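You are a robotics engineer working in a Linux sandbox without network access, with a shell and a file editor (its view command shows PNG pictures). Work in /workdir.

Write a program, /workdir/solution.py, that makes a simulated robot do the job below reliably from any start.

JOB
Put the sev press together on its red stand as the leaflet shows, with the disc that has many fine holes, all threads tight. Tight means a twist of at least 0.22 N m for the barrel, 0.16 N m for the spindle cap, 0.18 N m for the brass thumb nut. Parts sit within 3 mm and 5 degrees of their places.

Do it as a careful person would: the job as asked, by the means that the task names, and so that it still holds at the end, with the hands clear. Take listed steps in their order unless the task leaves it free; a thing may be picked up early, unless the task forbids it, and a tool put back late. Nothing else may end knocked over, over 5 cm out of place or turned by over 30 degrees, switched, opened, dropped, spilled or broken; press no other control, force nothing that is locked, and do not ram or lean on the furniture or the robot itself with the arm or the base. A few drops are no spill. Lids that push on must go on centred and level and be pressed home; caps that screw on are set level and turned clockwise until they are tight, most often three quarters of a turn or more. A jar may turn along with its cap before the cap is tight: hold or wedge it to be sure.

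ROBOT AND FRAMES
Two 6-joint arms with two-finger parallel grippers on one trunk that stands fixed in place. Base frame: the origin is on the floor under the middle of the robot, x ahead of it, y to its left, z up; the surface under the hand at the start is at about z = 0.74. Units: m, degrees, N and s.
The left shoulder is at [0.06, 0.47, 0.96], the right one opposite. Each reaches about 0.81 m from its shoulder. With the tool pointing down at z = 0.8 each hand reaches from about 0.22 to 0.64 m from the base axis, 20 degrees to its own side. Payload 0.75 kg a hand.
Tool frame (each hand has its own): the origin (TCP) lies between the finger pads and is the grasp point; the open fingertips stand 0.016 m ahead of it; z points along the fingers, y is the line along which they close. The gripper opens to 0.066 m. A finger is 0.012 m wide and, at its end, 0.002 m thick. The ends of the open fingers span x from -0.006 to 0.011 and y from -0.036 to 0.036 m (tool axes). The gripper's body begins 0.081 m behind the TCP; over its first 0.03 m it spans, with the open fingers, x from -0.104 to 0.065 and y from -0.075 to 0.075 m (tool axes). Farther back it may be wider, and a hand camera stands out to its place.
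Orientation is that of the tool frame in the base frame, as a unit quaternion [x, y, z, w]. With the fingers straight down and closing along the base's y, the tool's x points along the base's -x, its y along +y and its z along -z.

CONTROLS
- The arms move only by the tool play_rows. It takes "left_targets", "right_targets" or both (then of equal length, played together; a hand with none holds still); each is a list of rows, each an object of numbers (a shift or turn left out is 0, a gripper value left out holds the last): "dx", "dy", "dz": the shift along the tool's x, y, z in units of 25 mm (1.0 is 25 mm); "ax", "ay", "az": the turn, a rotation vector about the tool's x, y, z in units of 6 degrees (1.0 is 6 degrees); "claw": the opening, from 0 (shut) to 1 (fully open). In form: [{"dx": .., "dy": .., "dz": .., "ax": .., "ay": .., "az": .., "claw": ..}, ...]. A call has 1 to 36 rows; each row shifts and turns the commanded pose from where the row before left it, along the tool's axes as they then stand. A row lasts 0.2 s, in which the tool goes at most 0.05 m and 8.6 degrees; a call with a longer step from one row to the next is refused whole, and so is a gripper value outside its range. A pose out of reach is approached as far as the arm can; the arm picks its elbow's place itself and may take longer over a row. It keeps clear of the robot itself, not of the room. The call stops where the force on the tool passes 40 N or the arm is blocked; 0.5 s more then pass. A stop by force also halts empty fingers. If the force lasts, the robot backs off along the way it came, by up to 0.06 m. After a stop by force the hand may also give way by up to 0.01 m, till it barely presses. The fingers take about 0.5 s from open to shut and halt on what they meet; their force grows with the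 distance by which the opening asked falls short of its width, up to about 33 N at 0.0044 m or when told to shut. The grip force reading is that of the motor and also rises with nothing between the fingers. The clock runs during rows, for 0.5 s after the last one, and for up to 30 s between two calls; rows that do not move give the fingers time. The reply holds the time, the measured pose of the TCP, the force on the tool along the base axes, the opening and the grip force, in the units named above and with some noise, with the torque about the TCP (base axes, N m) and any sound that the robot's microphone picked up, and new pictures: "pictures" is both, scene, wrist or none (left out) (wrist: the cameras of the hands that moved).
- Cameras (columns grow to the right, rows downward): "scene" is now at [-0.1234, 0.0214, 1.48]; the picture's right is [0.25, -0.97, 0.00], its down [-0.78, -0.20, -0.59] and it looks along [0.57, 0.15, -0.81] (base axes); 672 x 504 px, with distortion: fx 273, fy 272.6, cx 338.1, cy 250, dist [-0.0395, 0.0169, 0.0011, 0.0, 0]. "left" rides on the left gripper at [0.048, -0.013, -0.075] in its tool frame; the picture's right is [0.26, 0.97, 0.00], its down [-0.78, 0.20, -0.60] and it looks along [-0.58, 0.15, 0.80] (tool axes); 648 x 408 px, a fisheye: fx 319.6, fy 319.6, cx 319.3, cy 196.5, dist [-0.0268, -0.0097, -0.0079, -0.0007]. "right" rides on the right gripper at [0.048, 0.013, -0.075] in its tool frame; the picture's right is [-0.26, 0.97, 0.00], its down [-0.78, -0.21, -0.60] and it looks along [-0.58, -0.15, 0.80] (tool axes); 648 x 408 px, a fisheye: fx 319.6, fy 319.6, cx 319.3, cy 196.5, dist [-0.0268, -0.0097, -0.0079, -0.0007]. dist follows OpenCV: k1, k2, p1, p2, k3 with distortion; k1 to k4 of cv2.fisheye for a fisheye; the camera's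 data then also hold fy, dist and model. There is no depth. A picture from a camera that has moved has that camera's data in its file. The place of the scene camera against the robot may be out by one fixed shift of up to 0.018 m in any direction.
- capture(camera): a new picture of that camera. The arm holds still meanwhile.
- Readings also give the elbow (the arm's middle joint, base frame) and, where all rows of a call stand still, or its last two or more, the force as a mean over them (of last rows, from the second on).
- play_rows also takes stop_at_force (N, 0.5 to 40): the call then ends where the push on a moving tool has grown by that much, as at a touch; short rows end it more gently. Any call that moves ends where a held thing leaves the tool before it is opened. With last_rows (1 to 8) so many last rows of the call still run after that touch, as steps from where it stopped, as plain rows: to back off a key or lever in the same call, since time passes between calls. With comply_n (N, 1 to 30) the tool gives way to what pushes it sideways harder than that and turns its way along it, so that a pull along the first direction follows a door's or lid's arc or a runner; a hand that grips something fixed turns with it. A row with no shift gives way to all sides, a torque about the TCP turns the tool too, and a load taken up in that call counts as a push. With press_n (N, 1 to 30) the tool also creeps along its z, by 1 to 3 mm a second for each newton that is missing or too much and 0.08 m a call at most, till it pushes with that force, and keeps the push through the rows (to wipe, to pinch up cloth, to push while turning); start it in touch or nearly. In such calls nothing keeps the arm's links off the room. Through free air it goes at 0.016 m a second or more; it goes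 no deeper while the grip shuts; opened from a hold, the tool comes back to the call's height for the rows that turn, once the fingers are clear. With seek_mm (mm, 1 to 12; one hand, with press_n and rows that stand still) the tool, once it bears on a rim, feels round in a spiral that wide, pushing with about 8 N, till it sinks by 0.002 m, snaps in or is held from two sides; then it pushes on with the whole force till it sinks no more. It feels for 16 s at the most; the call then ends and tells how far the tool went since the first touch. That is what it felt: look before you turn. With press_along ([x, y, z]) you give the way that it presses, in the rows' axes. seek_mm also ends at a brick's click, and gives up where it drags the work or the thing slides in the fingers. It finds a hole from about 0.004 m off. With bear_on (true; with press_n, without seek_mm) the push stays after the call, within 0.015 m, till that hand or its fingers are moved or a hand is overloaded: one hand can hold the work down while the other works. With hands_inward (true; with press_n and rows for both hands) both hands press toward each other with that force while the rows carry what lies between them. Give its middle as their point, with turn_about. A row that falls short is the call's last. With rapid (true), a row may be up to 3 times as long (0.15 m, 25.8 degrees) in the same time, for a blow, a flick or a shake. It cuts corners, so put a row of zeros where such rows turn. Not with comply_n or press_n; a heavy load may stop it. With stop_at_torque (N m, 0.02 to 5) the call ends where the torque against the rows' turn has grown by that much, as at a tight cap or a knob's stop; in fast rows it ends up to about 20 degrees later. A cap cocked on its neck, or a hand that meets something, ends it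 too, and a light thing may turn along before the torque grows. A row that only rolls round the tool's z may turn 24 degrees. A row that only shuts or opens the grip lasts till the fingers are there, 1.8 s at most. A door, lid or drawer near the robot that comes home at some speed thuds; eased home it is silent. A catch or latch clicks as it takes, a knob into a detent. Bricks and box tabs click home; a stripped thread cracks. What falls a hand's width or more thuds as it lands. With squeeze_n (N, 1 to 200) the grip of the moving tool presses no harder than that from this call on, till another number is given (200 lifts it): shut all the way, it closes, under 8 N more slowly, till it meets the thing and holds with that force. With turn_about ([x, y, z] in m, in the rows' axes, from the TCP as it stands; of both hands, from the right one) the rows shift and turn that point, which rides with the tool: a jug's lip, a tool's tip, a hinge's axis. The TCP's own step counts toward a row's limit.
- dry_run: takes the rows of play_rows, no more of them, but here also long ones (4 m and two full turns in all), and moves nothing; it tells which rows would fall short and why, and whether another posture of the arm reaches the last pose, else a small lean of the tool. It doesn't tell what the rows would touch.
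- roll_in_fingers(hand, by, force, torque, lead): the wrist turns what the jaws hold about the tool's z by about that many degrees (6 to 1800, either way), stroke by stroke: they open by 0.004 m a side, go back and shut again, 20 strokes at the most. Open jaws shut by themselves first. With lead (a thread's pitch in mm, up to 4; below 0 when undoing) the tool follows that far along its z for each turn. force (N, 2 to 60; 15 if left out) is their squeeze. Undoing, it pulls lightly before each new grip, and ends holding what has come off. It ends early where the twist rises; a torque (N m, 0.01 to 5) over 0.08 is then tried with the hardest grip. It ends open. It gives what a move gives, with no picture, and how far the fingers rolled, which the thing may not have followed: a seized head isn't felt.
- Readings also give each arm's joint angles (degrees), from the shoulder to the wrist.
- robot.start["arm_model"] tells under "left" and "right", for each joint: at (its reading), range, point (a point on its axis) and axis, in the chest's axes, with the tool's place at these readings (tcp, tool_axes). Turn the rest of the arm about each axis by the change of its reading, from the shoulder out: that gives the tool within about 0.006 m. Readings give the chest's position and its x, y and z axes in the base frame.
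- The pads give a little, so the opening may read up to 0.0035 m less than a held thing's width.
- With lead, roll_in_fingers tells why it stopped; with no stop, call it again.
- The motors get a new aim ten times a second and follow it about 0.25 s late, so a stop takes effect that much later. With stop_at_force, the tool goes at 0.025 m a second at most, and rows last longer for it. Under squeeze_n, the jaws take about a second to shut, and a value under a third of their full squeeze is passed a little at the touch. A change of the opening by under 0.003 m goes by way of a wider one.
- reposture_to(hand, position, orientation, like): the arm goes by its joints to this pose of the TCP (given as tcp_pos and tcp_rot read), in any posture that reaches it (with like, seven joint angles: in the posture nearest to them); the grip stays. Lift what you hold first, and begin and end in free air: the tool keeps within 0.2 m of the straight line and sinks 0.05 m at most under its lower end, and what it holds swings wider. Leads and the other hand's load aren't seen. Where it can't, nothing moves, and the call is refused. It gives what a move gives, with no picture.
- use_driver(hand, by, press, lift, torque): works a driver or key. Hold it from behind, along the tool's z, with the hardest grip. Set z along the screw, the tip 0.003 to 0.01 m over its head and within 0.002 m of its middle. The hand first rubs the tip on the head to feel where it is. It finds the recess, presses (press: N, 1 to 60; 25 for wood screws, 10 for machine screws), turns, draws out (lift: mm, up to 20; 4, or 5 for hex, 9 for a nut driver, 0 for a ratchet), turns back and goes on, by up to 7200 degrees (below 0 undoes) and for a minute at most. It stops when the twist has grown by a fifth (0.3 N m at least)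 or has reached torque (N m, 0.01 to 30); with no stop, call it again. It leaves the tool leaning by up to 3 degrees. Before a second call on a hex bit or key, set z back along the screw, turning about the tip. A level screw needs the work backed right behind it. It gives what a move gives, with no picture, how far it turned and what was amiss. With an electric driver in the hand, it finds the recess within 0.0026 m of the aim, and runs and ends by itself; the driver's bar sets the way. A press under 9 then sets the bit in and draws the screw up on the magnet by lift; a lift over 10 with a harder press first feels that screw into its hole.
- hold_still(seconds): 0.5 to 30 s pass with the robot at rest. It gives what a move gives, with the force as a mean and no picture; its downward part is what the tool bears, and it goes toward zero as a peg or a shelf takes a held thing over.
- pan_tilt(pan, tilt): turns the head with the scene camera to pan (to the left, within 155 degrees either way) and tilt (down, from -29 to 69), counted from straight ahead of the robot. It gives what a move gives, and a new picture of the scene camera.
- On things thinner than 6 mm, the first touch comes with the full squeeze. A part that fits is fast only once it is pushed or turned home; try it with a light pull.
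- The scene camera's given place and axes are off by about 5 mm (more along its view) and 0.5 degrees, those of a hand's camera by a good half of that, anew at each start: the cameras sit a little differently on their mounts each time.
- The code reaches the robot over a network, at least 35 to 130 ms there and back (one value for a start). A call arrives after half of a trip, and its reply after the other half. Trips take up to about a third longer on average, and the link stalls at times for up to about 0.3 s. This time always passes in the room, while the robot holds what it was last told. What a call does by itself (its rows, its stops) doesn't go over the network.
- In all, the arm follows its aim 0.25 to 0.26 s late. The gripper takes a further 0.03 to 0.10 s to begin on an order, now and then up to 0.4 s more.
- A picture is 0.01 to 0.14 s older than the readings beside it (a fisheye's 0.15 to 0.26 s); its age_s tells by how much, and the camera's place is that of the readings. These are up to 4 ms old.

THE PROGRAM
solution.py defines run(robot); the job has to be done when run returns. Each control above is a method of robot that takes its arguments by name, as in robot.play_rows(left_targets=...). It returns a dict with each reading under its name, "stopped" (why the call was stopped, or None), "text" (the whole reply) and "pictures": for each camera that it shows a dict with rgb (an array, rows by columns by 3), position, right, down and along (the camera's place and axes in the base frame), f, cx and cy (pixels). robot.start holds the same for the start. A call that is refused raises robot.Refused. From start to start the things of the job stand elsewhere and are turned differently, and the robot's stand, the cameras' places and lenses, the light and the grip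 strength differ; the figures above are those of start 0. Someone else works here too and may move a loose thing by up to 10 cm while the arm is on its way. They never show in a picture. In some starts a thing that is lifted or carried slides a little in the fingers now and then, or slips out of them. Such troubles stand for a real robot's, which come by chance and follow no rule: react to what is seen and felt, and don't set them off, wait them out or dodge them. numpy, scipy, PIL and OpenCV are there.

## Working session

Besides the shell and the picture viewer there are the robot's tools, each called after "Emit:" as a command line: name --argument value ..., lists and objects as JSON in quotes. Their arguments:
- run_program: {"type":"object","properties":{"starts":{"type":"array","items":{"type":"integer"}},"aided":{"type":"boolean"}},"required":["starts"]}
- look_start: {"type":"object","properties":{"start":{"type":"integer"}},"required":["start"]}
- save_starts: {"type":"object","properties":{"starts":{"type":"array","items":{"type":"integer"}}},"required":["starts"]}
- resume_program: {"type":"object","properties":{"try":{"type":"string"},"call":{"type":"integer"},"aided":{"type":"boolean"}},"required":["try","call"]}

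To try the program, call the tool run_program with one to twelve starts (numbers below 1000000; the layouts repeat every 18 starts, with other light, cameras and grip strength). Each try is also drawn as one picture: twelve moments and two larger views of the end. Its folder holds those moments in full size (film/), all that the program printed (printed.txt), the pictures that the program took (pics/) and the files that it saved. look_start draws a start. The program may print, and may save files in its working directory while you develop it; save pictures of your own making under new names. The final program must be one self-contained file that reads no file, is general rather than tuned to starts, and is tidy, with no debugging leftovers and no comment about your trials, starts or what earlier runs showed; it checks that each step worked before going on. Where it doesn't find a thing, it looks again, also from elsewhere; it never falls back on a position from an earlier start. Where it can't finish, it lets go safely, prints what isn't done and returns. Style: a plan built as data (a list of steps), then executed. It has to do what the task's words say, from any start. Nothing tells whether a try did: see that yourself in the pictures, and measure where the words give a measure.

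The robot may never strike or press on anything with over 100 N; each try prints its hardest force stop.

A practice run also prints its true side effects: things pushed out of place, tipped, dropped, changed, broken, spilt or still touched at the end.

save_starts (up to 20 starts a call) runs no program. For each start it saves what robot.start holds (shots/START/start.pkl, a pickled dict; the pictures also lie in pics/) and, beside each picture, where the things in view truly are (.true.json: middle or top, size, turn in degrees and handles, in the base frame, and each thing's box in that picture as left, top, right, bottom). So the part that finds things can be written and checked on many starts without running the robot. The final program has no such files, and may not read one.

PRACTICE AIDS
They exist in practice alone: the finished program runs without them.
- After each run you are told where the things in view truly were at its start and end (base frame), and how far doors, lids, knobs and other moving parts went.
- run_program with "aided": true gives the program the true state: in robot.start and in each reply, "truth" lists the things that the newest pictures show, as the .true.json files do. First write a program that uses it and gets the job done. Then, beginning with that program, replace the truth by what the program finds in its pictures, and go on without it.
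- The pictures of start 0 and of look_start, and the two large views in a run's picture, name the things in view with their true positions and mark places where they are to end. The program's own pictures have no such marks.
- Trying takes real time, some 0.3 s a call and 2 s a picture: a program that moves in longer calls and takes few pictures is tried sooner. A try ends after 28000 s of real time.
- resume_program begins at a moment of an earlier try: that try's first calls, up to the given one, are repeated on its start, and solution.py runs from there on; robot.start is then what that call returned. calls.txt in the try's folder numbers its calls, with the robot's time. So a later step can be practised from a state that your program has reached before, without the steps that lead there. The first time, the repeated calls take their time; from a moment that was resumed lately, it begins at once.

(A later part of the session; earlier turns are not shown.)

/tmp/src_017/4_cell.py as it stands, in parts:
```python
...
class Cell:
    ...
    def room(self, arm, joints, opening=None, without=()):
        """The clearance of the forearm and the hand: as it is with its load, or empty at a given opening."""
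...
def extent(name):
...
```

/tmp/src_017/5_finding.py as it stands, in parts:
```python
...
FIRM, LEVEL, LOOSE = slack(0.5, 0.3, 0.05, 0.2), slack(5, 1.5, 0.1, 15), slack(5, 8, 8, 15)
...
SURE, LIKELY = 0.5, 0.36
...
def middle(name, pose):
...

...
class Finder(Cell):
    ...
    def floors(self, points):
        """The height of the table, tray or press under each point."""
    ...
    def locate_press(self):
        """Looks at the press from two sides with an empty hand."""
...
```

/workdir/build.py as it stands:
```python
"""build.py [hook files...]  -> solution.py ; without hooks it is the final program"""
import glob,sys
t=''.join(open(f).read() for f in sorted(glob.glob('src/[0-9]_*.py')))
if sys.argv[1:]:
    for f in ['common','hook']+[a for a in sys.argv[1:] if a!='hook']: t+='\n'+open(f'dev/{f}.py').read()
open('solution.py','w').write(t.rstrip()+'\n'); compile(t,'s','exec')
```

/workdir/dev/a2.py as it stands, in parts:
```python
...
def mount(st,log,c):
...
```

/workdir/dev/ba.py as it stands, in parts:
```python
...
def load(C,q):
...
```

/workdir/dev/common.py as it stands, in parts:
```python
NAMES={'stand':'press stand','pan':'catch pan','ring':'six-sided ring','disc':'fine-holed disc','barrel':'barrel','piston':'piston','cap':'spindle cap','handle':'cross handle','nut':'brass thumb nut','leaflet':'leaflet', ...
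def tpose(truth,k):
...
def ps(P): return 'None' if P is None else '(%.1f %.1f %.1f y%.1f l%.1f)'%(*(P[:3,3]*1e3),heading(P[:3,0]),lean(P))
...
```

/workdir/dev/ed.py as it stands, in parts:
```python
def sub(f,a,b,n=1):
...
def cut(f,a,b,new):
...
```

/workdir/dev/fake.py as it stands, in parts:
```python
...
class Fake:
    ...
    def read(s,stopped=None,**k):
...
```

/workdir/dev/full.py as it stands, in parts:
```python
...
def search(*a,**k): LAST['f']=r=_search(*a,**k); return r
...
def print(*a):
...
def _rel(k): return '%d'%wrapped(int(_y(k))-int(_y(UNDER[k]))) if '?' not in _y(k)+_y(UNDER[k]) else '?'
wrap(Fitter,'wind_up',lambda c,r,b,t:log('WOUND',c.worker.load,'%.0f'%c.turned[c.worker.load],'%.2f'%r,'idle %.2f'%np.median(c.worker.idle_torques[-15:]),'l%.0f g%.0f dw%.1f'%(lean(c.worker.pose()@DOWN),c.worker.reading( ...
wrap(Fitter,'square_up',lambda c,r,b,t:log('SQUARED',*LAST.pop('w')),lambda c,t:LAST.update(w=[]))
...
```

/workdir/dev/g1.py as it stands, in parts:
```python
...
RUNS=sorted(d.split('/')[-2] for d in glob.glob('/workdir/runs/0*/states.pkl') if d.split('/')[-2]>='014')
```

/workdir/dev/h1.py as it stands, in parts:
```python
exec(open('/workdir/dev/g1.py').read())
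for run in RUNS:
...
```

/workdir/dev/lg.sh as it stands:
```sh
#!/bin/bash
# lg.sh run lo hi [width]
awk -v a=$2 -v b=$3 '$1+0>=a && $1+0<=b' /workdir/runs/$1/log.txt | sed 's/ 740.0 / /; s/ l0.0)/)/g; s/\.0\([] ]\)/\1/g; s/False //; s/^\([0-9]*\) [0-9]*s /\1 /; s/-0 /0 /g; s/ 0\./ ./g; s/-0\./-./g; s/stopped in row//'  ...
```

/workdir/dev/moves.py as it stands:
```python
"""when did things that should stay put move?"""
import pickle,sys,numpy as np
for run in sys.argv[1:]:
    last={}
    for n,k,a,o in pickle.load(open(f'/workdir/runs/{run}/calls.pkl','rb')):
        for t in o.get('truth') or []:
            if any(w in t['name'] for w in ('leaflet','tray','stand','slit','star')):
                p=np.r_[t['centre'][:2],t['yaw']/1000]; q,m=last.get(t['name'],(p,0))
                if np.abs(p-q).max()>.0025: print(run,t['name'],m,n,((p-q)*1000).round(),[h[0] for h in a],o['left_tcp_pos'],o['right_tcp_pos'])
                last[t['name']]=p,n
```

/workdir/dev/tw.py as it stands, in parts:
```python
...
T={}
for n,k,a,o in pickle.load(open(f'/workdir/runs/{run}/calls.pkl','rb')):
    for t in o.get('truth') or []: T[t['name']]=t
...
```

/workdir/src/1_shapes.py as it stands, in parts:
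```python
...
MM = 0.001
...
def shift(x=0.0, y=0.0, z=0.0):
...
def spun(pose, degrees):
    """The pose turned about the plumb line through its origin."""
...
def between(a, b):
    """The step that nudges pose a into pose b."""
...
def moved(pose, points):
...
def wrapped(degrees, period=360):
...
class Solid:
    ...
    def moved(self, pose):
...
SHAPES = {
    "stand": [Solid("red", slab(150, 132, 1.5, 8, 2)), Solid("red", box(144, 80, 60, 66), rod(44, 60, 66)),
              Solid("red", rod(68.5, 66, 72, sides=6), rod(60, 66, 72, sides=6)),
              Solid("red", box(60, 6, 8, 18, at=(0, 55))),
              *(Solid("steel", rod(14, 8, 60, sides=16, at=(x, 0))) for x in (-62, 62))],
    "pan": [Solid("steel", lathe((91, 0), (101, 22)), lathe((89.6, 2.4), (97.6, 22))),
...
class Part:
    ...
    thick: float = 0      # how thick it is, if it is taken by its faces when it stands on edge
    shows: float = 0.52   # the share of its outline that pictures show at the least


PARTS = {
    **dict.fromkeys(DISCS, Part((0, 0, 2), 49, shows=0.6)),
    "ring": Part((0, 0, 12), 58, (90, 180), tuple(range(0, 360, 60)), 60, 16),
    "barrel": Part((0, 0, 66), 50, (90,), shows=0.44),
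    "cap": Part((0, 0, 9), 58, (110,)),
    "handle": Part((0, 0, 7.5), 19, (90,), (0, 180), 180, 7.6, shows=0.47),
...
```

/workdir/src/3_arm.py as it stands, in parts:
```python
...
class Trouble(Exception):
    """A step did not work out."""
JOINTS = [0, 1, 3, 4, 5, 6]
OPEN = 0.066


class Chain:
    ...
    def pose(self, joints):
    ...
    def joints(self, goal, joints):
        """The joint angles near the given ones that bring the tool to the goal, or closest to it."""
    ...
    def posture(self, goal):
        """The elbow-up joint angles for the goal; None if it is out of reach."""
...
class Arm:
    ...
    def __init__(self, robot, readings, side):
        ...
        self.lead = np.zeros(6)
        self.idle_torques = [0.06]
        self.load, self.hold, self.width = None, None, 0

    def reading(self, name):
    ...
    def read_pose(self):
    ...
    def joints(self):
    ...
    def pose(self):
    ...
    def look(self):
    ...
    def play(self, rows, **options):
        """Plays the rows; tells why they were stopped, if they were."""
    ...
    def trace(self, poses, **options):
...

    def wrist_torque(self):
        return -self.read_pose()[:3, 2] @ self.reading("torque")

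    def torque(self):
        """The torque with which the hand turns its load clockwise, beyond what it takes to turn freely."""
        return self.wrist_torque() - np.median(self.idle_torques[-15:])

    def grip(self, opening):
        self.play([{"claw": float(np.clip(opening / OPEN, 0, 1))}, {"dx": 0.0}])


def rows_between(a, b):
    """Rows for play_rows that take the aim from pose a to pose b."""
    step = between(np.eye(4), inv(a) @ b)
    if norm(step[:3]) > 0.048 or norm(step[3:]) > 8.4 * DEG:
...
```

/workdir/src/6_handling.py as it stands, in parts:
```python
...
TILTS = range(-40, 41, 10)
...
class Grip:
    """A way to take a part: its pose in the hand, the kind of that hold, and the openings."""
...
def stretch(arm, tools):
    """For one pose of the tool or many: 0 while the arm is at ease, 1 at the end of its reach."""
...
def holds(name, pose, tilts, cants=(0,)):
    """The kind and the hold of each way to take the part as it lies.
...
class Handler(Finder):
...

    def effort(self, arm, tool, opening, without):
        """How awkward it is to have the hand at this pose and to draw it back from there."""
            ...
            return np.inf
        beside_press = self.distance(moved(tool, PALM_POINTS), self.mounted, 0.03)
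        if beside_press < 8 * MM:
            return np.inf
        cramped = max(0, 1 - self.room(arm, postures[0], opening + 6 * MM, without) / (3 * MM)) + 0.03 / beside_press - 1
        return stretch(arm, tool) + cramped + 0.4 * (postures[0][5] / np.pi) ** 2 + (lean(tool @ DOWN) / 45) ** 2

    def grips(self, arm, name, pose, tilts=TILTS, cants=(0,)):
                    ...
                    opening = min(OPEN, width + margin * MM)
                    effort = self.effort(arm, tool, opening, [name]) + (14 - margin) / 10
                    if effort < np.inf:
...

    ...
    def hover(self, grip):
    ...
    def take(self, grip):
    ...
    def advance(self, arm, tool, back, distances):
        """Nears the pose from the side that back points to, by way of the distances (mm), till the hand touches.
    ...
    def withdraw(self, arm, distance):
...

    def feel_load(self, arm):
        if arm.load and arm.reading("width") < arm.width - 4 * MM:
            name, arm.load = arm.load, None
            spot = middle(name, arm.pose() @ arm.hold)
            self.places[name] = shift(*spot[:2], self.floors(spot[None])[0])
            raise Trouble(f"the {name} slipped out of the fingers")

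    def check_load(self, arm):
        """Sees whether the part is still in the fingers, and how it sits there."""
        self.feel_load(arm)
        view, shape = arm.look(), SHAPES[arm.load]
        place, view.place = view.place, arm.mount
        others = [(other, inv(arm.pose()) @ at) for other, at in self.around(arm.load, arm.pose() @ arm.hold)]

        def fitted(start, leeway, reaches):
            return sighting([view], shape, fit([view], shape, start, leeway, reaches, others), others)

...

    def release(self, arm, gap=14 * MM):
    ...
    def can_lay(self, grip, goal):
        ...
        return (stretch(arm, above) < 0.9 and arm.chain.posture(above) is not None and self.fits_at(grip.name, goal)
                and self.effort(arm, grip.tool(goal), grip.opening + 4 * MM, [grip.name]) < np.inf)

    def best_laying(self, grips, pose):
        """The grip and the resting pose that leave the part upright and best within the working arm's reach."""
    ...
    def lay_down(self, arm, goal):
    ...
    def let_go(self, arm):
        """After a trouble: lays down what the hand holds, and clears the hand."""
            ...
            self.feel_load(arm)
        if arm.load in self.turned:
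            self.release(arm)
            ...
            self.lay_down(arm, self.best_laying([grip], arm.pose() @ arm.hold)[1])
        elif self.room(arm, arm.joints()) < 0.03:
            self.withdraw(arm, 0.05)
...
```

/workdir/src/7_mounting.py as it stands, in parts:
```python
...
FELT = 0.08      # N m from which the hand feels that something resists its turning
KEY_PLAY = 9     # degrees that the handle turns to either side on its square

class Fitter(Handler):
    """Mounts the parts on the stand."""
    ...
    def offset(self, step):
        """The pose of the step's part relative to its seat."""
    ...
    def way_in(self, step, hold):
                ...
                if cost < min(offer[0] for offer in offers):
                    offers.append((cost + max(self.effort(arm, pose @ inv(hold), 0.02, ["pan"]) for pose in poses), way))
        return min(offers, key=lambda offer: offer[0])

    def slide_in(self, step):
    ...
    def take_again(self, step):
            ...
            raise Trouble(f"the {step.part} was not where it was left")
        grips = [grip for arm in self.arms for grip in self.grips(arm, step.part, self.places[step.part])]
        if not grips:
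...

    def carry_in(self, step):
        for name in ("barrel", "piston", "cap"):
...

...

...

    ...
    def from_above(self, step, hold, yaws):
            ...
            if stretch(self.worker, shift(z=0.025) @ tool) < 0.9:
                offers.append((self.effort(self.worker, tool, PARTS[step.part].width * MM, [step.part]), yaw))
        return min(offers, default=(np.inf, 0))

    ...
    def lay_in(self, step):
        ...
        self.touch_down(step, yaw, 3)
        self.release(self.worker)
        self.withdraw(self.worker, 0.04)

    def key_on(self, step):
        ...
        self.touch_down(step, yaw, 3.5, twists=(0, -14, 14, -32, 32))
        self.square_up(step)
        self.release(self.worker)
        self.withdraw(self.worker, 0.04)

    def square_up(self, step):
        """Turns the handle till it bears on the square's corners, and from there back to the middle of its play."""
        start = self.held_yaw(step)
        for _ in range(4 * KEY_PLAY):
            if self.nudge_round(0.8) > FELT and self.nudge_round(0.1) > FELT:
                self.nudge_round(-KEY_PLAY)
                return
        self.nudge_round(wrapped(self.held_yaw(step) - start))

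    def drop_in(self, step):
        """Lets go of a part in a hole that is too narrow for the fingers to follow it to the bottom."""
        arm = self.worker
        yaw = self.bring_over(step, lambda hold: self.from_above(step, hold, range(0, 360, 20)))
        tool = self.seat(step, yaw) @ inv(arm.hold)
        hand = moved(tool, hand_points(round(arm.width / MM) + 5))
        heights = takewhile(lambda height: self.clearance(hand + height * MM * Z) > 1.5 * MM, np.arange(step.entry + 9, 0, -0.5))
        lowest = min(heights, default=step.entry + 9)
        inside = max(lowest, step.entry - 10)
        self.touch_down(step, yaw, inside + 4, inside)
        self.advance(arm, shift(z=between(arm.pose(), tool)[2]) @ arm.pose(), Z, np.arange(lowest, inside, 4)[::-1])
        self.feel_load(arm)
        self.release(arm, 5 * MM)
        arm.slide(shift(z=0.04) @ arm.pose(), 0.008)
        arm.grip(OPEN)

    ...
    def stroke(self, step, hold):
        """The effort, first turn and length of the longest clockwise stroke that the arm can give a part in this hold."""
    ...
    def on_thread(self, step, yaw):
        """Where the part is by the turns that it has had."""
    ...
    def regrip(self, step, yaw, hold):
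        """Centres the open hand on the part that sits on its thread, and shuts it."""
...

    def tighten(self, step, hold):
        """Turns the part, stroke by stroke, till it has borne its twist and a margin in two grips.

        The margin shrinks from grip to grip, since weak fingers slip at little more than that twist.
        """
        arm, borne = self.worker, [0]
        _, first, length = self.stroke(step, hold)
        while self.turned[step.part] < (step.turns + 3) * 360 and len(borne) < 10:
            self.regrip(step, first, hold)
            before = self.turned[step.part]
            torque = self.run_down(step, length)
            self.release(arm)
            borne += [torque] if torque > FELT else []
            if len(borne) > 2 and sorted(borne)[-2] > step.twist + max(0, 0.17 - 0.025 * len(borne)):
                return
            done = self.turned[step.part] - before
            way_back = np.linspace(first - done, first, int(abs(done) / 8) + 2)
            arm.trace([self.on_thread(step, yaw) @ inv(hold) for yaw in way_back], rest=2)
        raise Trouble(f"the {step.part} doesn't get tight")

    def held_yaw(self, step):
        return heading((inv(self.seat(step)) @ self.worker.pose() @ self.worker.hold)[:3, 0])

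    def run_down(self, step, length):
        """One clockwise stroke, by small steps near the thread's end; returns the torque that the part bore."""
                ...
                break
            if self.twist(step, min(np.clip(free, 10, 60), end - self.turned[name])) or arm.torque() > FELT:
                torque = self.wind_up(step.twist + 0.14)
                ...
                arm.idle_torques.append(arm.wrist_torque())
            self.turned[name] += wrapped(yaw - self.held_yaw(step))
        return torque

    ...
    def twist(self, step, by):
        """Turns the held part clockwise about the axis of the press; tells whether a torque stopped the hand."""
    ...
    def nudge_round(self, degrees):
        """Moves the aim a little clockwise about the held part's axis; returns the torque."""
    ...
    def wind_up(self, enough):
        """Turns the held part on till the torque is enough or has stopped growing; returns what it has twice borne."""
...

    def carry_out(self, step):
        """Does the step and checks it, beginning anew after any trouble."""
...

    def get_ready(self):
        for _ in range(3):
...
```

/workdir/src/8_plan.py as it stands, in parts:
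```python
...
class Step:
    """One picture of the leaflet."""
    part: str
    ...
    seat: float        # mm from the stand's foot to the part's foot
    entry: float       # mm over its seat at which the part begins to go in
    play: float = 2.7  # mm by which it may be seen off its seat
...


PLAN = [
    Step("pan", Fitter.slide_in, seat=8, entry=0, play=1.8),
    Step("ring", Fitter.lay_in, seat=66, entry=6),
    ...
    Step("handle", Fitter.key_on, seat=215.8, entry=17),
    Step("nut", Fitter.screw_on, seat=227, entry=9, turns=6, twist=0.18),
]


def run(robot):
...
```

```bash
cd /workdir && export OPENBLAS_NUM_THREADS=1 && grep SQUARED runs/018_start52/log.txt | cut -c140-; cat > /tmp/b.py <<'E'
exec(open('/workdir/dev/g1.py').read())
for run in RUNS:
    C=pickle.load(open(f'/workdir/runs/{run}/calls.pkl','rb'))
    last=None; out=[]
    for n,k,args,o in C:
        T={t['name']:t for t in o.get('truth') or []}
        if 'cross handle' in T and 'spindle cap' in T and abs(T['cross handle']['centre'][2]-.963)<.0025 and norm(np.subtract(T['cross handle']['centre'],T['spindle cap']['centre'])[:2])<.006:
            r=wrapped(T['cross handle']['yaw']-T['spindle cap']['yaw'],90)
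            if last is None or abs(r-last)>1.5:
                last=r; out.append('%d:%d(%s)'%(n,r,round(T['brass thumb nut']['centre'][2]*1e3)-976 if 'brass thumb nut' in T else ''))
    if out: print(run,*out,'end',r,len(C))
E
python3 /tmp/b.py; grep -h "SQUARE " runs/01[5-8]*/log.txt | cut -c1-120
```

```text
99 4:-100 5:-100 7:-101 17:-101 17:-101 -18:-94
016_start41 584:7(-227) end 7.0 619
017_start41 568:3(-227) 604:0(7) end 0.0 882
017_start42 553:-9(-223) end -9.0 647
017_start43 727:-2(-227) 904:0(2) end 0.0 992
017_start50 580:-1(-227) 688:1(3) 752:-1(0) end 0.0 838
017_start51 581:5(-227) 614:-10(-227) 701:-8(5) 764:-6(2) end -6.0 839
018_start38 831:-5(-223) 865:-7(-223) 869:0(-223) 1017:2(3) 1057:4(2) 1173:2(0) end 2.0 1188
018_start40 858:8(-227) 866:11(-227) 867:9(-227) 990:7(5) 1033:5(4) 1068:3(3) 1157:1(1) end 1.0 1249
018_start47 1117:-2(-227) 1125:-4(-227) 1129:4(-227) 1326:0(2) end -1.0 1424
018_start52 719:6(-227) 727:4(-227) 729:2(-227) 732:0(-227) 735:-2(-227) 737:-4(-227) 740:-6(-227) 742:-8(-227) 744:-10(-227) 749:-4(-227) 827:10(6) 855:8(4) end 7.0 1098
503 990s SQUARE (0.0 -0.0 148.0 y72.4 l0.0) (0.1 -1.0 149.0 y167.0 t0)
549 1094s SQUARE (0.0 -0.0 148.0 y84.4 l0.0) (0.1 -1.0 149.0 y167.0 t0)
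499 977s SQUARE (0.0 0.0 149.0 y99.6 l0.0) (0.0 0.0 149.0 y103.0 t0)
515 989s SQUARE (0.0 -0.0 149.0 y150.5 l0.0) (0.0 -0.0 149.0 y69.0 t0)
685 1335s SQUARE (-0.0 -0.0 149.0 y177.3 l0.0) (-0.0 0.0 149.0 y-91.0 t0)
542 1053s SQUARE (0.0 0.0 149.0 y-80.1 l0.0) (-0.0 0.0 149.0 y12.0 t0)
503 1032s SQUARE (0.0 0.0 149.0 y-40.2 l0.0) (-0.0 -0.0 149.0 y-135.0 t0)
735 1324s SQUARE (0.0 0.0 149.0 y157.9 l0.0) (0.0 0.0 149.0 y-17.0 t0)
785 1473s SQUARE (-0.0 0.0 149.0 y43.0 l0.0) (0.0 0.0 149.0 y36.0 t0)
1012 1872s SQUARE (-0.0 0.0 149.0 y125.3 l0.0) (-0.0 0.0 149.0 y23.0 t0)
1047 1962s SQUARE (-0.0 0.0 149.0 y-158.7 l0.0) (-0.0 0.0 149.0 y23.0 t0)
681 1304s SQUARE (0.0 -0.0 149.0 y-53.1 l0.0) (-0.0 0.0 149.0 y-59.0 t0)
```

```bash
cd /workdir && export OPENBLAS_NUM_THREADS=1 && python3 dev/moves.py 018_start47 | grep -iE "pan|stand|tray" | cut -c1-200 | tail -20; grep -E "PRINT|MARK|MEASURE pan" runs/018_start47/log.txt | cut -c1-130; grep -h FINAL runs/01[78]*/log.txt | cut -c1-60
```

```text
018_start47 green tray 305 306 [ 0. -5.  0.] ['l'] [0.4208, 0.269, 0.7622] [0.3303, -0.5634, 1.0021]
38 106s MARK cal0
61 150s MARK cal
85 228s PRINT Trouble: the left arm was stopped on its way: stopped in row 26 (left hand): the held thing left the tool; the comma
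124 299s PRINT Trouble: the pan sits askew in the fingers; trying again.
184 408s MEASURE pan 0.68/166 (-0.2 -1.1 7.1 y0.6 l0.0) true (1.4 -1.6 8.0 y0.0 t0) 
184 408s MARK pan
228 468s MARK ring
249 503s PRINT Trouble: the left arm was stopped on its way: stopped in row 12 (left hand): the held thing left the tool; the comm
287 590s MARK cal
323 647s MARK disc
515 973s MARK barrel
568 1071s PRINT Trouble: the left arm was stopped on its way: stopped in row 8 (left hand): the held thing left the tool; the comm
627 1164s MARK piston
683 1294s PRINT Trouble: the cap slipped out of the fingers; trying again.
718 1375s MARK cal
767 1486s PRINT Trouble: the cap slipped out of the fingers; trying again.
1007 1849s MARK cap
1035 1920s PRINT Trouble: the right arm was stopped on its way: stopped in row 11 (right hand): the held thing left the tool; the 
1137 2140s MARK handle
1421 2638s MARK nut
1421 2638s PRINT The sev press is put together.
882 1766s FINAL pan(-0.2 0.5 8.0 y-1.0 t0) ring(0.0 0.0 66.0
647 1227s FINAL pan(-0.7 -1.6 8.0 y0.0 t0) ring(0.0 -0.0 66.
992 2045s FINAL pan(-1.7 -1.5 8.0 y1.0 t0) ring(0.0 0.0 66.0
838 1766s FINAL pan(-0.3 -1.6 8.0 y-1.0 t0) ring(-0.0 0.0 66
839 1724s FINAL pan(1.5 -1.2 8.0 y1.0 t0) ring(-0.0 -0.0 66.
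405 837s FINAL pan(0.1 -0.7 8.0 y0.0 t0) ring(68.6 -120.9 78
1188 2103s FINAL pan(-0.2 0.5 8.0 y1.0 t0) ring(0.0 0.0 66.0
307 632s FINAL pan(-0.5 0.2 8.0 y0.0 t0) ring(0.0 0.0 66.0 y
1249 2250s FINAL pan(-0.8 0.4 8.0 y1.0 t0) ring(0.0 0.0 66.0
1424 2653s FINAL pan(-0.9 5.6 8.0 y-5.0 t0) ring(-0.0 0.0 66
220 451s FINAL pan(0.2 0.5 8.0 y-0.0 t0) ring(-0.1 1.0 66.0 
1098 2046s FINAL pan(-0.8 -1.2 8.0 y0.0 t0) ring(-0.0 0.0 66
```

```bash
cd /workdir && export OPENBLAS_NUM_THREADS=1 && cat > /tmp/b.py <<'E'
exec(open('/workdir/dev/g1.py').read())
run='018_start47'
C=pickle.load(open(f'/workdir/runs/{run}/calls.pkl','rb'))
last=None
for n,k,args,o in C:
    T=o.get('truth') or []
    if n>180 and tpose(T,'pan') is not None and tpose(T,'stand') is not None:
        P=inv(tpose(T,'stand'))@tpose(T,'pan')
        if last is None or norm(between(last,P)[:3])>.0018:
            last=P; print(n,k,ps(P),ps(tpose(T,'stand')),o.get('left_tcp_pos'))
E
python3 /tmp/b.py; dev/lg.sh 018_start47 245 325 130; dev/lg.sh 018_start47 665 690 130;  dev/lg.sh 018_start47 755 770 130
```

```text
181 play_rows (1.4 -1.6 8.0 y0.0 l0.0) (477.0 68.0 740.0 y-100.0 l0.0) [0.4164, 0.1342, 0.8761]
685 play_rows (-1.7 4.5 8.0 y-5.0 l0.0) (478.0 67.0 740.0 y-100.0 l0.0) [0.4589, 0.0562, 1.0025]
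248 inhand disc [-1.4 .1 -.2 | 0 0 .7] .92 (-245.3 -149.5 45 y104.3 l0.9) true (-244.5 -150.8 44 y5 t1) w .0478
249   stopped:  12 (left hand): the held thing left the tool; the commanded pose is now the measured one
249 PRINT Trouble: the left arm was stopped on its way:  12 (left hand): the held thing left the tool; the commanded pose is now t
255 press 2 .69/594 [0 -.3 0 | 0 0 -.1] true (477 68 y-100.0)
259 seek disc 2 1 .00/-31 (-99.6 -42.3 .1 y99.4) true (-193 -91.9 4 y3 t0)
259 seek disc 2 9 .63/10 (-194.5 -92.4 5.7 y98.5) true (-193 -91.9 4 y3 t0)
263 seek disc 2 1 .52/11 (-195.4 -92.4 5.7 y99.4) true (-193 -91.9 4 y3 t0)
263 seek disc 2 9 .52/11 (-195.4 -92.4 5.7 y99.4) true (-193 -91.9 4 y3 t0)
287 seek disc 11 36 .76/31 (-194.7 -92.6 5.8 y98.7) true (-193 -91.9 4 y3 t0)
287 SURVEY [] stand[0 0 0  leaflet[10.2 -.2 -.1  green tray[-.9 0 2  grey tray[1.1 .2 1.3  spare disc[12.6 157.7 1.4  other spare 
287 MARK cal
291 seek disc 2 1 .58/16 (-195.4 -92.4 5.7 y93.4) true (-193 -91.9 4 y3 t0)
291 PICK left disc tilt (-10, 0) eff .99 open 63 (412 277.5 745.5 y-6.0)
293 confirm disc .57 [1 -.8 -.7 | 0 0 1.4]
295 confirm disc .83 [0.1 .2 -1.2 | 0 0 3]
302 advance left 2.2 [0 -.3 2.3 | -.4 -.1 .4] P 11.7 
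308 inhand disc [-.9 .1 -.1 | 0 0 .8] .89 (-197.1 -94 26.7 y96.8 l0.9) true (-195.6 -94.4 26 y2 t1) w .0479
310 inhand disc [0.1 .1 .1 | 0 0 -.3] .74 (2.5 -2.7 107.4 y60.1 l0.3) true (3.6 -3.4 107 y-35 t0) w .0479
310 press 1 .62/177 [0.2 .1 0 | 0 0 -0] true (477 68 y-100.0)
312 inhand disc [0 0 0 | 0 0 -.2] .68 (1.4 -.7 94 y60.4 l0.1) true (2.1 -.6 94 y-35 t0) w .0479
312 press 1 .62/191 [-.1 .3 0 | 0 0 -0] true (477 68 y-100.0)
316 advance left 12.3 [-.2 -.8 12.3 | -.1 .1 .1] P 3.9 (1.2 -.8 82 y-36 t0)
316 advance left 12.3 [0 0 12.3 | 0 0 0] P 3.9 (1.2 -.8 82 y-36 t0)
323 press 2 .77/466 [0 -.5 0 | 0 0 -.1] true (477 67 y-100.0)
323 MEASURE disc .81/20 (0.7 -.3 70.1 y63.8) true (0.2 -1 70 y-35 t0) 36
323 MARK disc
666 seek cap 2 1 .74/57 (-74.1 -140.7 .1 y97.0) true (-74.6 -141.1 0 y-82 t0)
666 PICK left cap tilt (-20, 0) eff .29 open 66 (345.2 166 739.9 y-2.6)
668 confirm cap .70 [0.5 .6 .3 | 0 0 -1.7]
670 confirm cap .74 [0 .2 .5 | 0 0 .6]
676 advance left .8 [0.9 .7 .6 | -.5 -.1 0] P 6.5 
681 inhand cap [-1.3 -.1 .4 | 0 0 -1.4] .59 (-76.6 -143.2 25.3 y97.1 l1.3) true (-75.3 -143.2 23 y-82 t1) w .0579
683 PRINT Trouble: the cap slipped out of the fingers; trying again.
685   + heard thud
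690 press 2 .64/445 [-.2 0 0 | 0 0 -.1] true (478 67 y-100.0)
762 advance left 1.6 [-1.2 .8 1.4 | .1 .6 -.2] P 5.7 
767 PRINT Trouble: the cap slipped out of the fingers; trying again.
```

```bash
cd /workdir && export OPENBLAS_NUM_THREADS=1 && cat > /tmp/b.py <<'E'
exec(open('/workdir/dev/g1.py').read())
run='018_start47'
C=pickle.load(open(f'/workdir/runs/{run}/calls.pkl','rb'))
for n,k,args,o in C:
    T={t['name']:t for t in o.get('truth') or []}
    if (679<=n<=686 or 763<=n<=770) and k=='play_rows':
        t=T.get('spindle cap',{})
        print(n,len(args['left_targets']),args['left_targets'][0].get('claw'),o['left_tcp_pos'],o['left_width'],o['left_grasp_force'],t.get('centre'),t.get('tilt'),o.get('heard'))
print()
# all slips
for run in RUNS:
    C=pickle.load(open(f'/workdir/runs/{run}/calls.pkl','rb'))
    for n,k,args,o in C:
        if o.get('stopped') and 'left the tool' in o['stopped']:
            s='left' if 'left_targets' in args else 'right'
            print(run[:3]+run[9:],n,o['stopped'][11:18],len(args[s+'_targets']),o[s+'_width'],o[s+'_tcp_pos'][2],end=' | ')
E
python3 /tmp/b.py
```

```text
679 2 0.0 [0.3519, 0.1628, 0.7625] 0.0579 19.8 [0.352, 0.163, 0.784] 0 None
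680 5 None [0.3493, 0.1654, 0.7865] 0.0579 20.2 [0.35, 0.166, 0.808] 1 None
682 36 None [0.4783, 0.0591, 0.9706] 0.0138 20.3 [0.473, 0.066, 0.946] 6 None
683 2 None [0.4785, 0.0589, 0.9706] 0.0138 20.0 [0.473, 0.066, 0.947] 6 None
684 4 None [0.4586, 0.0565, 0.9995] 0.0138 20.3 [0.453, 0.063, 0.976] 7 None
685 2 1.0 [0.4589, 0.0562, 1.0025] 0.0659 0.1 [0.304, 0.123, 0.758] 110 thudTraceback (most recent call last):
  File "/tmp/b.py", line 8, in <module>
    print(n,len(args['left_targets']),args['left_targets'][0].get('claw'),o['left_tcp_pos'],o['left_width'],o['left_grasp_force'],t.get('centre'),t.get('tilt'),o.get('heard'))
                ~~~~^^^^^^^^^^^^^^^^
KeyError: 'left_targets'
```

```bash
cd /workdir && export OPENBLAS_NUM_THREADS=1 && sed -i "s/679<=n<=686 or 763<=n<=770/763<=n<=770/; s/'left_/'right_/g; s/and k=='play_rows'/and 'right_targets' in args/" /tmp/b.py && sed -i "s/s='left' if 'right_targets' in args else 'right'/s='right' if 'right_targets' in args else 'left'/" /tmp/b.py && python3 /tmp/b.py; dev/lg.sh 018_start47 720 800 130 | grep -v confirm
```

```text
770 2 1.0 [0.3317, -0.5631, 1.0028] 0.0661 0.1 [0.297, 0.128, 0.784] 0 None

01533 269 row 9 ( 36 0.0 0.9082 | 01638 318 row 11  12 0.0 0.8721 | 01742 585 row 13  13 0.0 0.79 | 01750 774 row 3 ( 4 0.0 1.0048 | 01750 806 row 30  30 0.0 0.9915 | 01752 355 row 6 ( 30 0.0001 0.8889 | 01839 178 row 20  23 0.0 0.9039 | 01847 85 row 26  36 0.0 0.8693 | 01847 249 row 12  23 0.0003 0.8405 | 01847 568 row 8 ( 24 0.0 0.8497 | 01847 1035 row 11  28 0.0002 0.8188 | 722 seek cap 2 1 .70/52 (81.4 -159.1 31 y-106.6 l109.4) true (41.7 -150 -27 y154 t110)
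722 PICK left cap tilt (-30, 0) eff .56 open 66 (300.8 16.2 770.9 y153.6 l109.4)
732 advance left 1.7 [0.2 -.4 2.1 | -.2 -.4 .4] P 4.7 
736 inhand cap [0.5 .1 -.2 | 0 0 -.7] .48 (79.6 -160.6 56.7 y-106.6 l108.9) true (39.9 -151.4 -3 y151 t110) w .058
736 LAY left cap (291 115.2 754.5 y160.7 l30.0)
738 inhand cap [0.1 .1 -.2 | 0 0 .3] .59 (-11.9 -184.9 47 y-99.9 l30.5) true (-34.3 -179.7 31 y-11 t31) w .058
743 advance left .7 [0.5 -.8 .7 | -.3 0 .1] P 5.5 (-36.3 -180 -1 y-10 t31)
745   + left hand out of reach, approached as far as the arm can row 2 (row 2: the arm would meet the robot's body; short by .013 
750 seek cap 2 1 .77/64 (-8.2 -184.9 .3 y97.1) true (-8 -185.2 0 y-13 t0)
750 PICK left cap tilt (-20, 0) eff .26 open 66 (290.6 108.9 740.1 y-2.6)
762 advance left 1.6 [-1.2 .8 1.4 | .1 .6 -.2] P 5.7 
767 PRINT Trouble: the cap slipped out of the fingers; trying again.
774 press 2 .60/453 [0.5 .4 0 | 0 0 -0] true (478 67 y-100.0)
778 seek cap 2 1 .77/61 (-28.5 -188.1 .4 y98.3) true (-28.6 -188.8 0 y-11 t0)
778 PICK left cap tilt (-20, 0) eff .27 open 66 (291.4 129.9 740.2 y-1.5)
788 advance left .6 [0.2 -.7 .8 | -.5 -.5 .1] P 4.8 
794 inhand cap [-.5 -.1 -.3 | 0 0 -1.3] .55 (-29.3 -191.1 27.3 y98.5 l0.7) true (-30.4 -190.2 26 y-11 t1) w .0582
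796 inhand cap [0.1 0 -.1 | 0 0 .2] .47 (3.2 .6 187.3 y134.7 l0.9) true (2 .3 186 y25 t1) w .0582
796 press 1 .74/73 [-.7 -.5 0 | 0 0 0] true (478 67 y-100.0)
798 inhand cap [0.1 -.1 0 | 0 0 -.8] .49 (-1.1 -1 165.7 y135.5 l0.3) true (-.8 -1.2 165 y26 t0) w .0582
798 press 1 .80/69 [-.2 -.2 0 | 0 0 0] true (478 67 y-100.0)
```

```bash
cd /workdir && cat dev/ed.py && cp -r src src_018 && cat > /tmp/e.py <<'E'
exec(open('/workdir/dev/ed.py').read())
f='3_arm'
sub(f,'''        self.idle_torques = [0.06]
''','')
cut(f,'    def wrist_torque(self):','    def grip(self','''    def torque(self):
        """The torque with which the hand turns its load clockwise about the plumb line."""
        along = self.read_pose()[:3, 2]
        return (along @ self.reading("torque") + WRIST_FRICTION) / along[2]

    def can_lift(self, tool, mass):
        """Whether the shoulder is strong enough to raise the arm from this pose with this load."""
        wrist, tip = norm((moved(tool, np.array([self.chain.wrist, 0 * Z])) - self.chain.shoulder)[:, :2], axis=1)
        return 0.85 * wrist + (0.15 + 0.35 * mass) * tip < 0.635

''')
sub(f,'OPEN = 0.066\n','OPEN = 0.066\nWRIST_FRICTION = 0.05\n')
f='1_shapes'
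sub(f,'''    shows: float = 0.52 ''','''    mass: float = 0.1     # kg, at the most
    shows: float = 0.52 ''')
sub(f,'50, (90,), shows=0.44)','50, (90,), mass=0.26, shows=0.44)')
sub(f,'58, (110,)),','58, (110,), mass=0.18),')
f='6_handling'
cut(f,'    def effort(self','        beside_press =','''    def effort(self, arm, tool, opening, name):
        """How awkward it is to have the hand at this pose round the part, and to draw it back from there."""
        if stretch(arm, tool) > 1 or not arm.can_lift(tool, PARTS[name].mass):
            return np.inf
        postures = [arm.chain.posture(tool @ shift(z=-back)) for back in (0, 0.03)]
        if any(joints is None or self.room(arm, joints, opening, [name]) < 0 for joints in postures):
            return np.inf
''')
sub(f,'opening + 6 * MM, without)','opening + 6 * MM, [name])')
sub(f,'self.effort(arm, tool, opening, [name])','self.effort(arm, tool, opening, name)')
sub(f,'grip.opening + 4 * MM, [grip.name])','grip.opening + 4 * MM, grip.name)')
cut(f,'    def feel_load(self','    def check_load(self','''    def feel_load(self, arm):
        """Tells by the opening whether the part has slipped: right out, or to where the fingers caught it again."""
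        name = arm.load
        if name and arm.reading("width") < arm.width - 4 * MM:
            arm.load, arm.width, pose = None, arm.reading("width"), arm.pose() @ arm.hold
            if arm.width > 3 * MM:
                sunk = [shift(z=-depth) @ pose for depth in np.arange(0, extent(name)[1][2], 3 * MM)]
                found = search([arm.look()], SHAPES[name], sunk, 6 * MM, 2 * MM, LOOSE)
                arm.load, arm.hold = name, inv(arm.pose()) @ found.pose
                raise Trouble(f"the {name} slid far in the fingers")
            spot = middle(name, pose)
            self.places[name] = shift(*spot[:2], self.floors(spot[None])[0])
            raise Trouble(f"the {name} slipped out of the fingers")

''')
cut(f,'        if arm.load in self.turned:','        elif self.room(arm, arm.joints()) < 0.03','''        if arm.load and arm.load not in self.turned:
            grip = Grip(arm, arm.load, arm.hold, (0, 0), arm.width, min(OPEN, arm.width + 12 * MM), 0)
            try:
                self.lay_down(arm, self.best_laying([grip], arm.pose() @ arm.hold)[1])
            except Trouble:
                self.feel_load(arm)
                self.advance(arm, arm.pose(), Z, range(-5, -300, -5) if arm.load else ())
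        if arm.load:
            self.release(arm)
            self.withdraw(arm, 0.1)
''')
f='7_mounting'
sub(f,'0.02, ["pan"])','0.02, "pan")')
sub(f,'PARTS[step.part].width * MM, [step.part]), yaw)','PARTS[step.part].width * MM, step.part), yaw)')
sub(f,'KEY_PLAY = 9     #','KEY_PLAY = 12    #')
sub(f,'''        self.square_up(step)
        self.release(self.worker)''','''        self.release(self.worker)''')
cut(f,'    def square_up(self','    def drop_in(self','''    def square_up(self, step):
        """Takes the handle by one end, turns it till it bears on the square, and back to the middle of its play."""
        name, arm, grips = step.part, self.worker, []
        if not self.inspect(step):
            raise Trouble(f"the {name} is not on its square")
        for (kind, hold), end in product(holds(name, self.places[name], TILTS), (-1, 1)):
            grip = Grip(arm, name, hold @ shift(end * 44 * MM), kind, 19 * MM, 35 * MM, 0)
            tools = [grip.tool(spun(self.places[name], yaw * KEY_PLAY)) for yaw in (-2, 1)]
            grip.effort = sum(self.effort(arm, tool @ shift(z=-back), grip.opening, name)
                              for tool, back in product(tools, (0, 0.025)))
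            grips.append(grip)
        self.take_easiest(grips)
        self.turned[name] = 0
        goal = self.held_yaw(step)
        for _ in range(2 * KEY_PLAY):
            if self.nudge_round(1.3) > 1.5 * FELT and self.nudge_round(0.2) > 1.5 * FELT:
                goal = self.held_yaw(step) + KEY_PLAY
                break
        for share in (0.4, 0.7, 1):
            self.nudge_round(share * wrapped(self.held_yaw(step) - goal))
        self.release(arm)
        self.withdraw(arm, 0.05)

''')
cut(f,'        grips = [grip for arm in self.arms for grip','    def carry_in(self','''        self.take_easiest([grip for arm in self.arms for grip in self.grips(arm, step.part, self.places[step.part])])

    def take_easiest(self, grips):
        grip = min(grips, key=lambda one: one.effort, default=None)
        if not grip or grip.effort == np.inf:
            raise Trouble("no hand gets at the part")
        self.worker = grip.arm
        self.hover(grip)
        self.take(grip)

    def put_right(self, step):
        if not self.inspect(step):
            self.slide_in(step)

''')
cut(f,'    def tighten(self','    def held_yaw(self','''    def tighten(self, step, hold):
        """Turns the part, grip by grip, till it has borne more than its twist in two grips, and by enough in all.

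        What is enough shrinks from grip to grip, since weak fingers slip at little more than that twist.
        """
        arm, name = self.worker, step.part
        _, first, length = self.stroke(step, hold)
        begun, torque, surplus = self.turned[name], 0, []
        while self.turned[name] < (step.turns + 3) * 360 and len(surplus) < 18:
            used = self.turned[name] - begun
            if used > length - 30:
                arm.trace([self.on_thread(step, first - part) @ inv(hold)
                           for part in np.linspace(used, 0, int(used / 8) + 2)], rest=2)
                begun, used = self.turned[name], 0
            self.regrip(step, first - used, hold)
            torque = self.run_down(step, length - used, torque > FELT)
            self.release(arm)
            surplus += [max(0, torque - step.twist)] if torque > FELT else []
            if np.count_nonzero(surplus) > 1 and sum(surplus) > 0.22 - 0.012 * len(surplus):
                return
        raise Trouble(f"the {name} doesn't get tight")

''')
sub(f,'def run_down(self, step, length):','def run_down(self, step, length, resists=False):')
cut(f,'            if self.twist(step, min(np.clip','            self.turned[name] += wrapped','''            if (resists or self.twist(step, min(np.clip(free, 10, 60), end - self.turned[name]))
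                    or arm.torque() > (step.twist if free > 10 else FELT)):
                torque, resists = self.wind_up(step.twist + 0.14), False
''')
cut(f,'    def carry_out(self','    def get_ready(self','''    def fell_into_place(self, step):
        """After a trouble near the press: looks whether the part is there, and tells whether it needs nothing more."""
        if norm(self.offset(step)[:2, 3]) > 0.06 or step.part == "pan":
            return False
        if step.turns and self.measure(step)[0].share < LIKELY:
            self.turned.pop(step.part, None)
        return not step.turns and self.inspect(step)

    def carry_out(self, step):
        """Does the step and checks it, beginning anew after any trouble."""
        self.mounted = [name for name in self.mounted if name != step.part]
        for attempt in range(8):
            try:
                for arm in self.arms if attempt else []:
                    self.let_go(arm)
                if attempt or not self.mounted:
                    self.locate_press()
                if not (attempt and self.fell_into_place(step)):
                    step.mount(self, step)
                    if not self.inspect(step):
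                        raise Trouble(f"the {step.part} doesn't sit right")
                self.mounted.append(step.part)
                return
            except (Trouble, self.robot.Refused) as trouble:
                print(f"Trouble: {trouble}; trying again.")
        raise Trouble(f"the {step.part} could not be mounted")

''')
f='8_plan'
sub(f,'''turns=6, twist=0.18),
''','''turns=6, twist=0.18),
    Step("handle", Fitter.square_up, seat=215.8),
    Step("pan", Fitter.put_right, seat=8),
''')
sub(f,'    entry: float       #','    entry: float = 0   #')
sub(f,'seat=8, entry=0, play','seat=8, play')
sub(f,'"""One picture of the leaflet."""','"""One picture of the leaflet, or a last touch."""')
E
python3 /tmp/e.py && sed -i "s/'idle %.2f'%np.median(c.worker.idle_torques\[-15:\]),//" dev/full.py && python3 build.py full && cat dev/mock.py | head -70; sed -n 1,200p dev/fake.py | head -130
```

```text
def sub(f,a,b,n=1):
    t=open(f).read(); assert a in t,(f,a); open(f,'w').write(t.replace(a,b) if n==0 else t.replace(a,b,n))
def cut(f,a,b,new):
    t=open(f).read(); i=t.index(a); j=t.index(b,i+1) if b else len(t); open(f,'w').write(t[:i]+new+t[j:])
"""fake.py LAYOUT [seed] [trouble rate]: crude stand-in robot that runs solution.py offline, to catch program errors"""
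import os,runpy
__name__='x'
exec(open('/workdir/dev/mock.py').read())
COL=dict(red=(170,50,50),steel=(200,200,205),dark=(50,50,58),brass=(190,150,50),wood=(175,115,85),paper=(225,220,215),green=(60,130,105),grey=(120,122,135),finger=(35,38,45),unseen=(35,38,45))
SEAT={s.part:s for s in PLAN}
class Fake:
    class Refused(Exception): pass
    def __init__(s,n,seed,rate):
        c=cell(n); s.c=c; s.P=c.places; s.rng=np.random.default_rng(seed); s.rate=rate; s.t=0; s.st=st=c.robot.start; s.on=[]; s.turned={}
        if 'green tray' not in s.P:
            g=s.P['green tray']=shift(z=-.018)@s.P['disc']@shift(y=.072)
        s.P.setdefault('other spare disc',s.P['disc']@shift(-.078)); s.P.setdefault('leaflet',shift(.72,.15,TABLE)@turn(Z,-90))
        s.A={a.side:dict(ch=a.chain,q=a.joints(),aim=a.joints(),fr=a.friction,w=.066,m=a.mount,load=None,F=0.) for a in c.arms}
        s.start=dict(st,**s.read()); s.start['pictures']=st['pictures']
    def tool(s,a): return a['ch'].pose(a['q'])
    def read(s,stopped=None,**k):
        o=dict(stopped=stopped,time_s=s.t,**k)
        for h,a in s.A.items():
            if stopped: a['aim']=a['q']
            T=s.tool(a); j=np.zeros(7); j[JOINTS]=a['q']/DEG
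            o.update({h+'_tcp_pos':T[:3,3],h+'_tcp_rot':Rotation.from_matrix(T[:3,:3]).as_quat(),h+'_contact_force':Z*(3+a['F']),h+'_torque':Z*(.07+.4*(a['load'] in SEAT and s.turned.get(a['load'],0)>=SEAT[a['load']].turns*360>0)),h+'_width':a['w'],h+'_joint angles':j})
        o['truth']=[dict(name=NAMES[{'spare disc':'slit','other spare disc':'star'}.get(k,k)],centre=(p@shift(y=-.0235*(k=='pan')))[:3,3],foot_top_z=[p[2,3]],yaw=heading(p[:3,0]),tilt=round(lean(p))) for k,p in s.P.items()]
        return o
    def shot(s,cam,place):
        sh=dict(s.st['pictures'][cam],position=place[:3,3],right=place[:3,0],down=place[:3,1],along=place[:3,2]); H,W=sh['rgb'].shape[:2]
        if not hasattr(s,cam):
            K=np.array([[sh['f'],0,sh['cx']],[0,sh['fy'],sh['cy']],[0,0,1]]); uv=np.dstack(np.indices((H,W))[::-1]).reshape(-1,1,2).astype(float)
            r=np.c_[(cv2.fisheye if cam!='scene' else cv2).undistortPoints(uv,K,np.array(sh['dist'],float))[:,0],np.ones(H*W)]; setattr(s,cam,r/norm(r,axis=1)[:,None])
        eye=place[:3,3]; rays=getattr(s,cam)@place[:3,:3].T; D=np.where(rays[:,2]<-.01,(TABLE-eye[2])/np.minimum(rays[:,2],-.01),5); C=np.tile((165.,172,158),(H*W,1))
        for shape,p in [(SHAPES[k],p) for k,p in s.P.items()]+[(fingers(round(a['w']/MM,1)),s.tool(a)) for a in s.A.values()]:
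            e=moved(inv(p),eye)
            for so in shape:
                d=moved(p,so.corners)-eye; d/=norm(d,axis=1)[:,None]; m=d.mean(0)/norm(d.mean(0)); i=np.nonzero(rays@m>=(d@m).min()-1e-3)[0]; r=rays[i]@p[:3,:3]
                lo,hi=((b-e)/r for b in (so.corners.min(0),so.corners.max(0))); k=np.minimum(lo,hi).max(1)<np.maximum(lo,hi).min(1); i,r=i[k],r[k]
                if not len(i): continue
                t=so.depth(e,r); k=t<D[i]; D[i[k]]=t[k]; C[i[k]]=COL[so.stuff] if so is not SHAPES['piston'][1] and so is not SHAPES['cap'][4] else (130,130,140)
                if p is s.P['disc']:
                    q=(e+r[k]*t[k,None])[:,:2]; C[i[k][(norm(q%.005-.0025,axis=1)<.0011)&(norm(q,axis=1)<.018)]]*=.3
        Q=(rays*D[:,None]).reshape(H,W,3); n=np.cross(np.gradient(Q,axis=0),np.gradient(Q,axis=1)); n/=norm(n,axis=2)[...,None]+1e-15
        sh['rgb']=np.clip(cv2.GaussianBlur(C.reshape(H,W,3)*cv2.medianBlur((.7+.3*n@(.3,.3,.9)).astype(np.float32),5)[...,None],(0,0),.6),0,255).astype(np.uint8); return s.read(pictures={cam:sh})
    def capture(s,camera): return s.shot(camera,s.tool(s.A[camera])@s.A[camera]['m'])
    def pan_tilt(s,pan,tilt): return s.shot('scene',shift(*s.st['pictures']['scene']['position'])@turn(Z,pan-90)@turn(X,-90-tilt))
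    def hold_still(s,seconds): return s.read()
    def rel(s,k): return inv(s.P['stand']@shift(z=SEAT[k].seat*MM))@s.P[k]
    def at(s,k): return k in SEAT and norm(s.rel(k)[:2,3])<.003 and lean(s.P[k])<8 and k!='pan'
    def fall(s,k,tumble=False):
        p=s.P[k]
        if s.at(k):
            if k not in s.on: s.on.append(k)
            if not SEAT[k].twist: s.P[k]=s.P['stand']@shift(z=SEAT[k].seat*MM)@turn(Z,heading(s.rel(k)[:3,0]))
            return
        tip=s.rng.choice([0,*PARTS[k].falls]) if tumble else min([0,*PARTS[k].falls],key=lambda t:abs(t-lean(p))-25*(t==0)); m=middle(k,p)
        while tumble and s.c.clearance(np.r_[m[:2],TABLE+.03][None],[k,'green tray','grey tray'])<extent(k)[1].max() : m=m+s.rng.normal(0,.01,3)
        s.P[k]=shift(*m[:2],s.c.floors(m[None])[0] if k!='pan' else TABLE+.004+.004*(norm(s.rel(k)[:2,3])<.05))@turn(Z,heading(p[:3,0]))@next(rests(k,[tip]))
    def play_rows(s,left_targets=None,right_targets=None,**o):
        a=s.A['left' if left_targets else 'right']; rows=left_targets or right_targets; assert 0<len(rows)<=36; s.t+=.5+.2*len(rows)
        for r in rows:
            v=np.array([r.get(k,0.) for k in ('dx','dy','dz','ax','ay','az')])*np.repeat([.025,6*DEG],3)
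            if norm(v[:3])>.05 or norm(v[3:])>8.6*DEG: raise s.Refused('long row')
            a['aim']=a['ch'].joints(a['ch'].pose(a['aim'])@nudged(np.eye(4),v),a['aim']); lo,hi=a['fr'](a['q']); a['q']=np.clip(a['q'],a['aim']-hi,a['aim']-lo); k=a['load']; a['F']=0.
            if k:
                old=s.P[k]; s.P[k]=s.tool(a)@a['hold']
                if s.at(k):
                    full=SEAT[k].turns*360; z=.006*(full-s.turned.get(k,0))/max(full,1)-s.rel(k)[2,3]
                    if (z>-.0015 or 'press_n' in o) and full: s.turned[k]=max(0,s.turned.get(k,0)-between(old,s.P[k])[5]/DEG)
                    if z>-1e-4 or 'press_n' in o: a['aim']=a['ch'].joints(shift(z=z*('press_n' in o))@a['ch'].pose(a['aim']),a['aim']); a['q']=a['ch'].joints(shift(z=z)@s.tool(a),a['q']); s.P[k]=s.tool(a)@a['hold']; a['F']=4+z*1e4
                    if full and s.turned.get(k,0)>full: s.turned[k]=full; return s.read('torque')
                elif s.rng.random()<s.rate/40: s.fall(k,True); a['load']=None; a['w']=0.; print('FAKE drop',k,ps(s.P[k])); return s.read('the held thing left the tool')
            if 'claw' in r:
                w=r['claw']*.066
                if k and w>a['w']: s.fall(k); a['load']=None
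                if not a['load']:
                    T=s.tool(a); line=moved(T@PINCH,np.linspace(-1,1,133)[:,None]*Y*a['w']/2); a['w']=w
                    for k in PARTS if w==0 else []:
                        hit=np.nonzero(np.min([so.distance(moved(inv(s.P[k]),line+T[:3,2]*z)) for so in SHAPES[k] for z in (0,.002)],0)<.001)[0]
                        if len(hit): a.update(load=k,hold=inv(T)@s.P[k],w=norm(line[hit[-1]]-line[hit[0]])-.002)
        if s.rng.random()<s.rate/40 and not any(a['load'] for a in s.A.values()):
            k=s.rng.choice([k for k in [*SEAT,'stand'] if k not in s.on and k!='disc' and not(k in('pan','stand') and norm(s.rel('pan')[:2,3])<.05)] or ['leaflet']); p=nudged(s.P[k],np.r_[s.rng.normal(0,.04,2),0,0,0,s.rng.normal(0,.1)])
            if s.c.clearance(moved(p,part_points(k))+.002*Z,[k])>0: s.P[k]=p; print('FAKE move',k)
        return s.read()
a=[*map(float,sys.argv[1:]),0,0]; R=Fake(int(a[0]),int(a[1]),a[2]); d=f'/workdir/runs/fake{int(a[0])}'; os.system(f'rm -rf {d}; mkdir -p {d}'); os.chdir(d)
runpy.run_path('/workdir/solution.py')['run'](R); print('fake',a[0],'cpu %.0f'%time.process_time(),s_:=' '.join(k+ps(R.rel(k)) for k in SEAT if norm(R.rel(k)[:3,3])>.003))Traceback (most recent call last):
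  File "/tmp/e.py", line 3, in <module>
    sub(f,'''        self.idle_torques = [0.06]
    ~~~^^^^^^^^^^^^^^^^^^^^^^^^^^^^^^^^^^^^^^^^
    ''','')
    ^^^^^^^
  File "<string>", line 2, in sub
FileNotFoundError: [Errno 2] No such file or directory: '3_arm'
```

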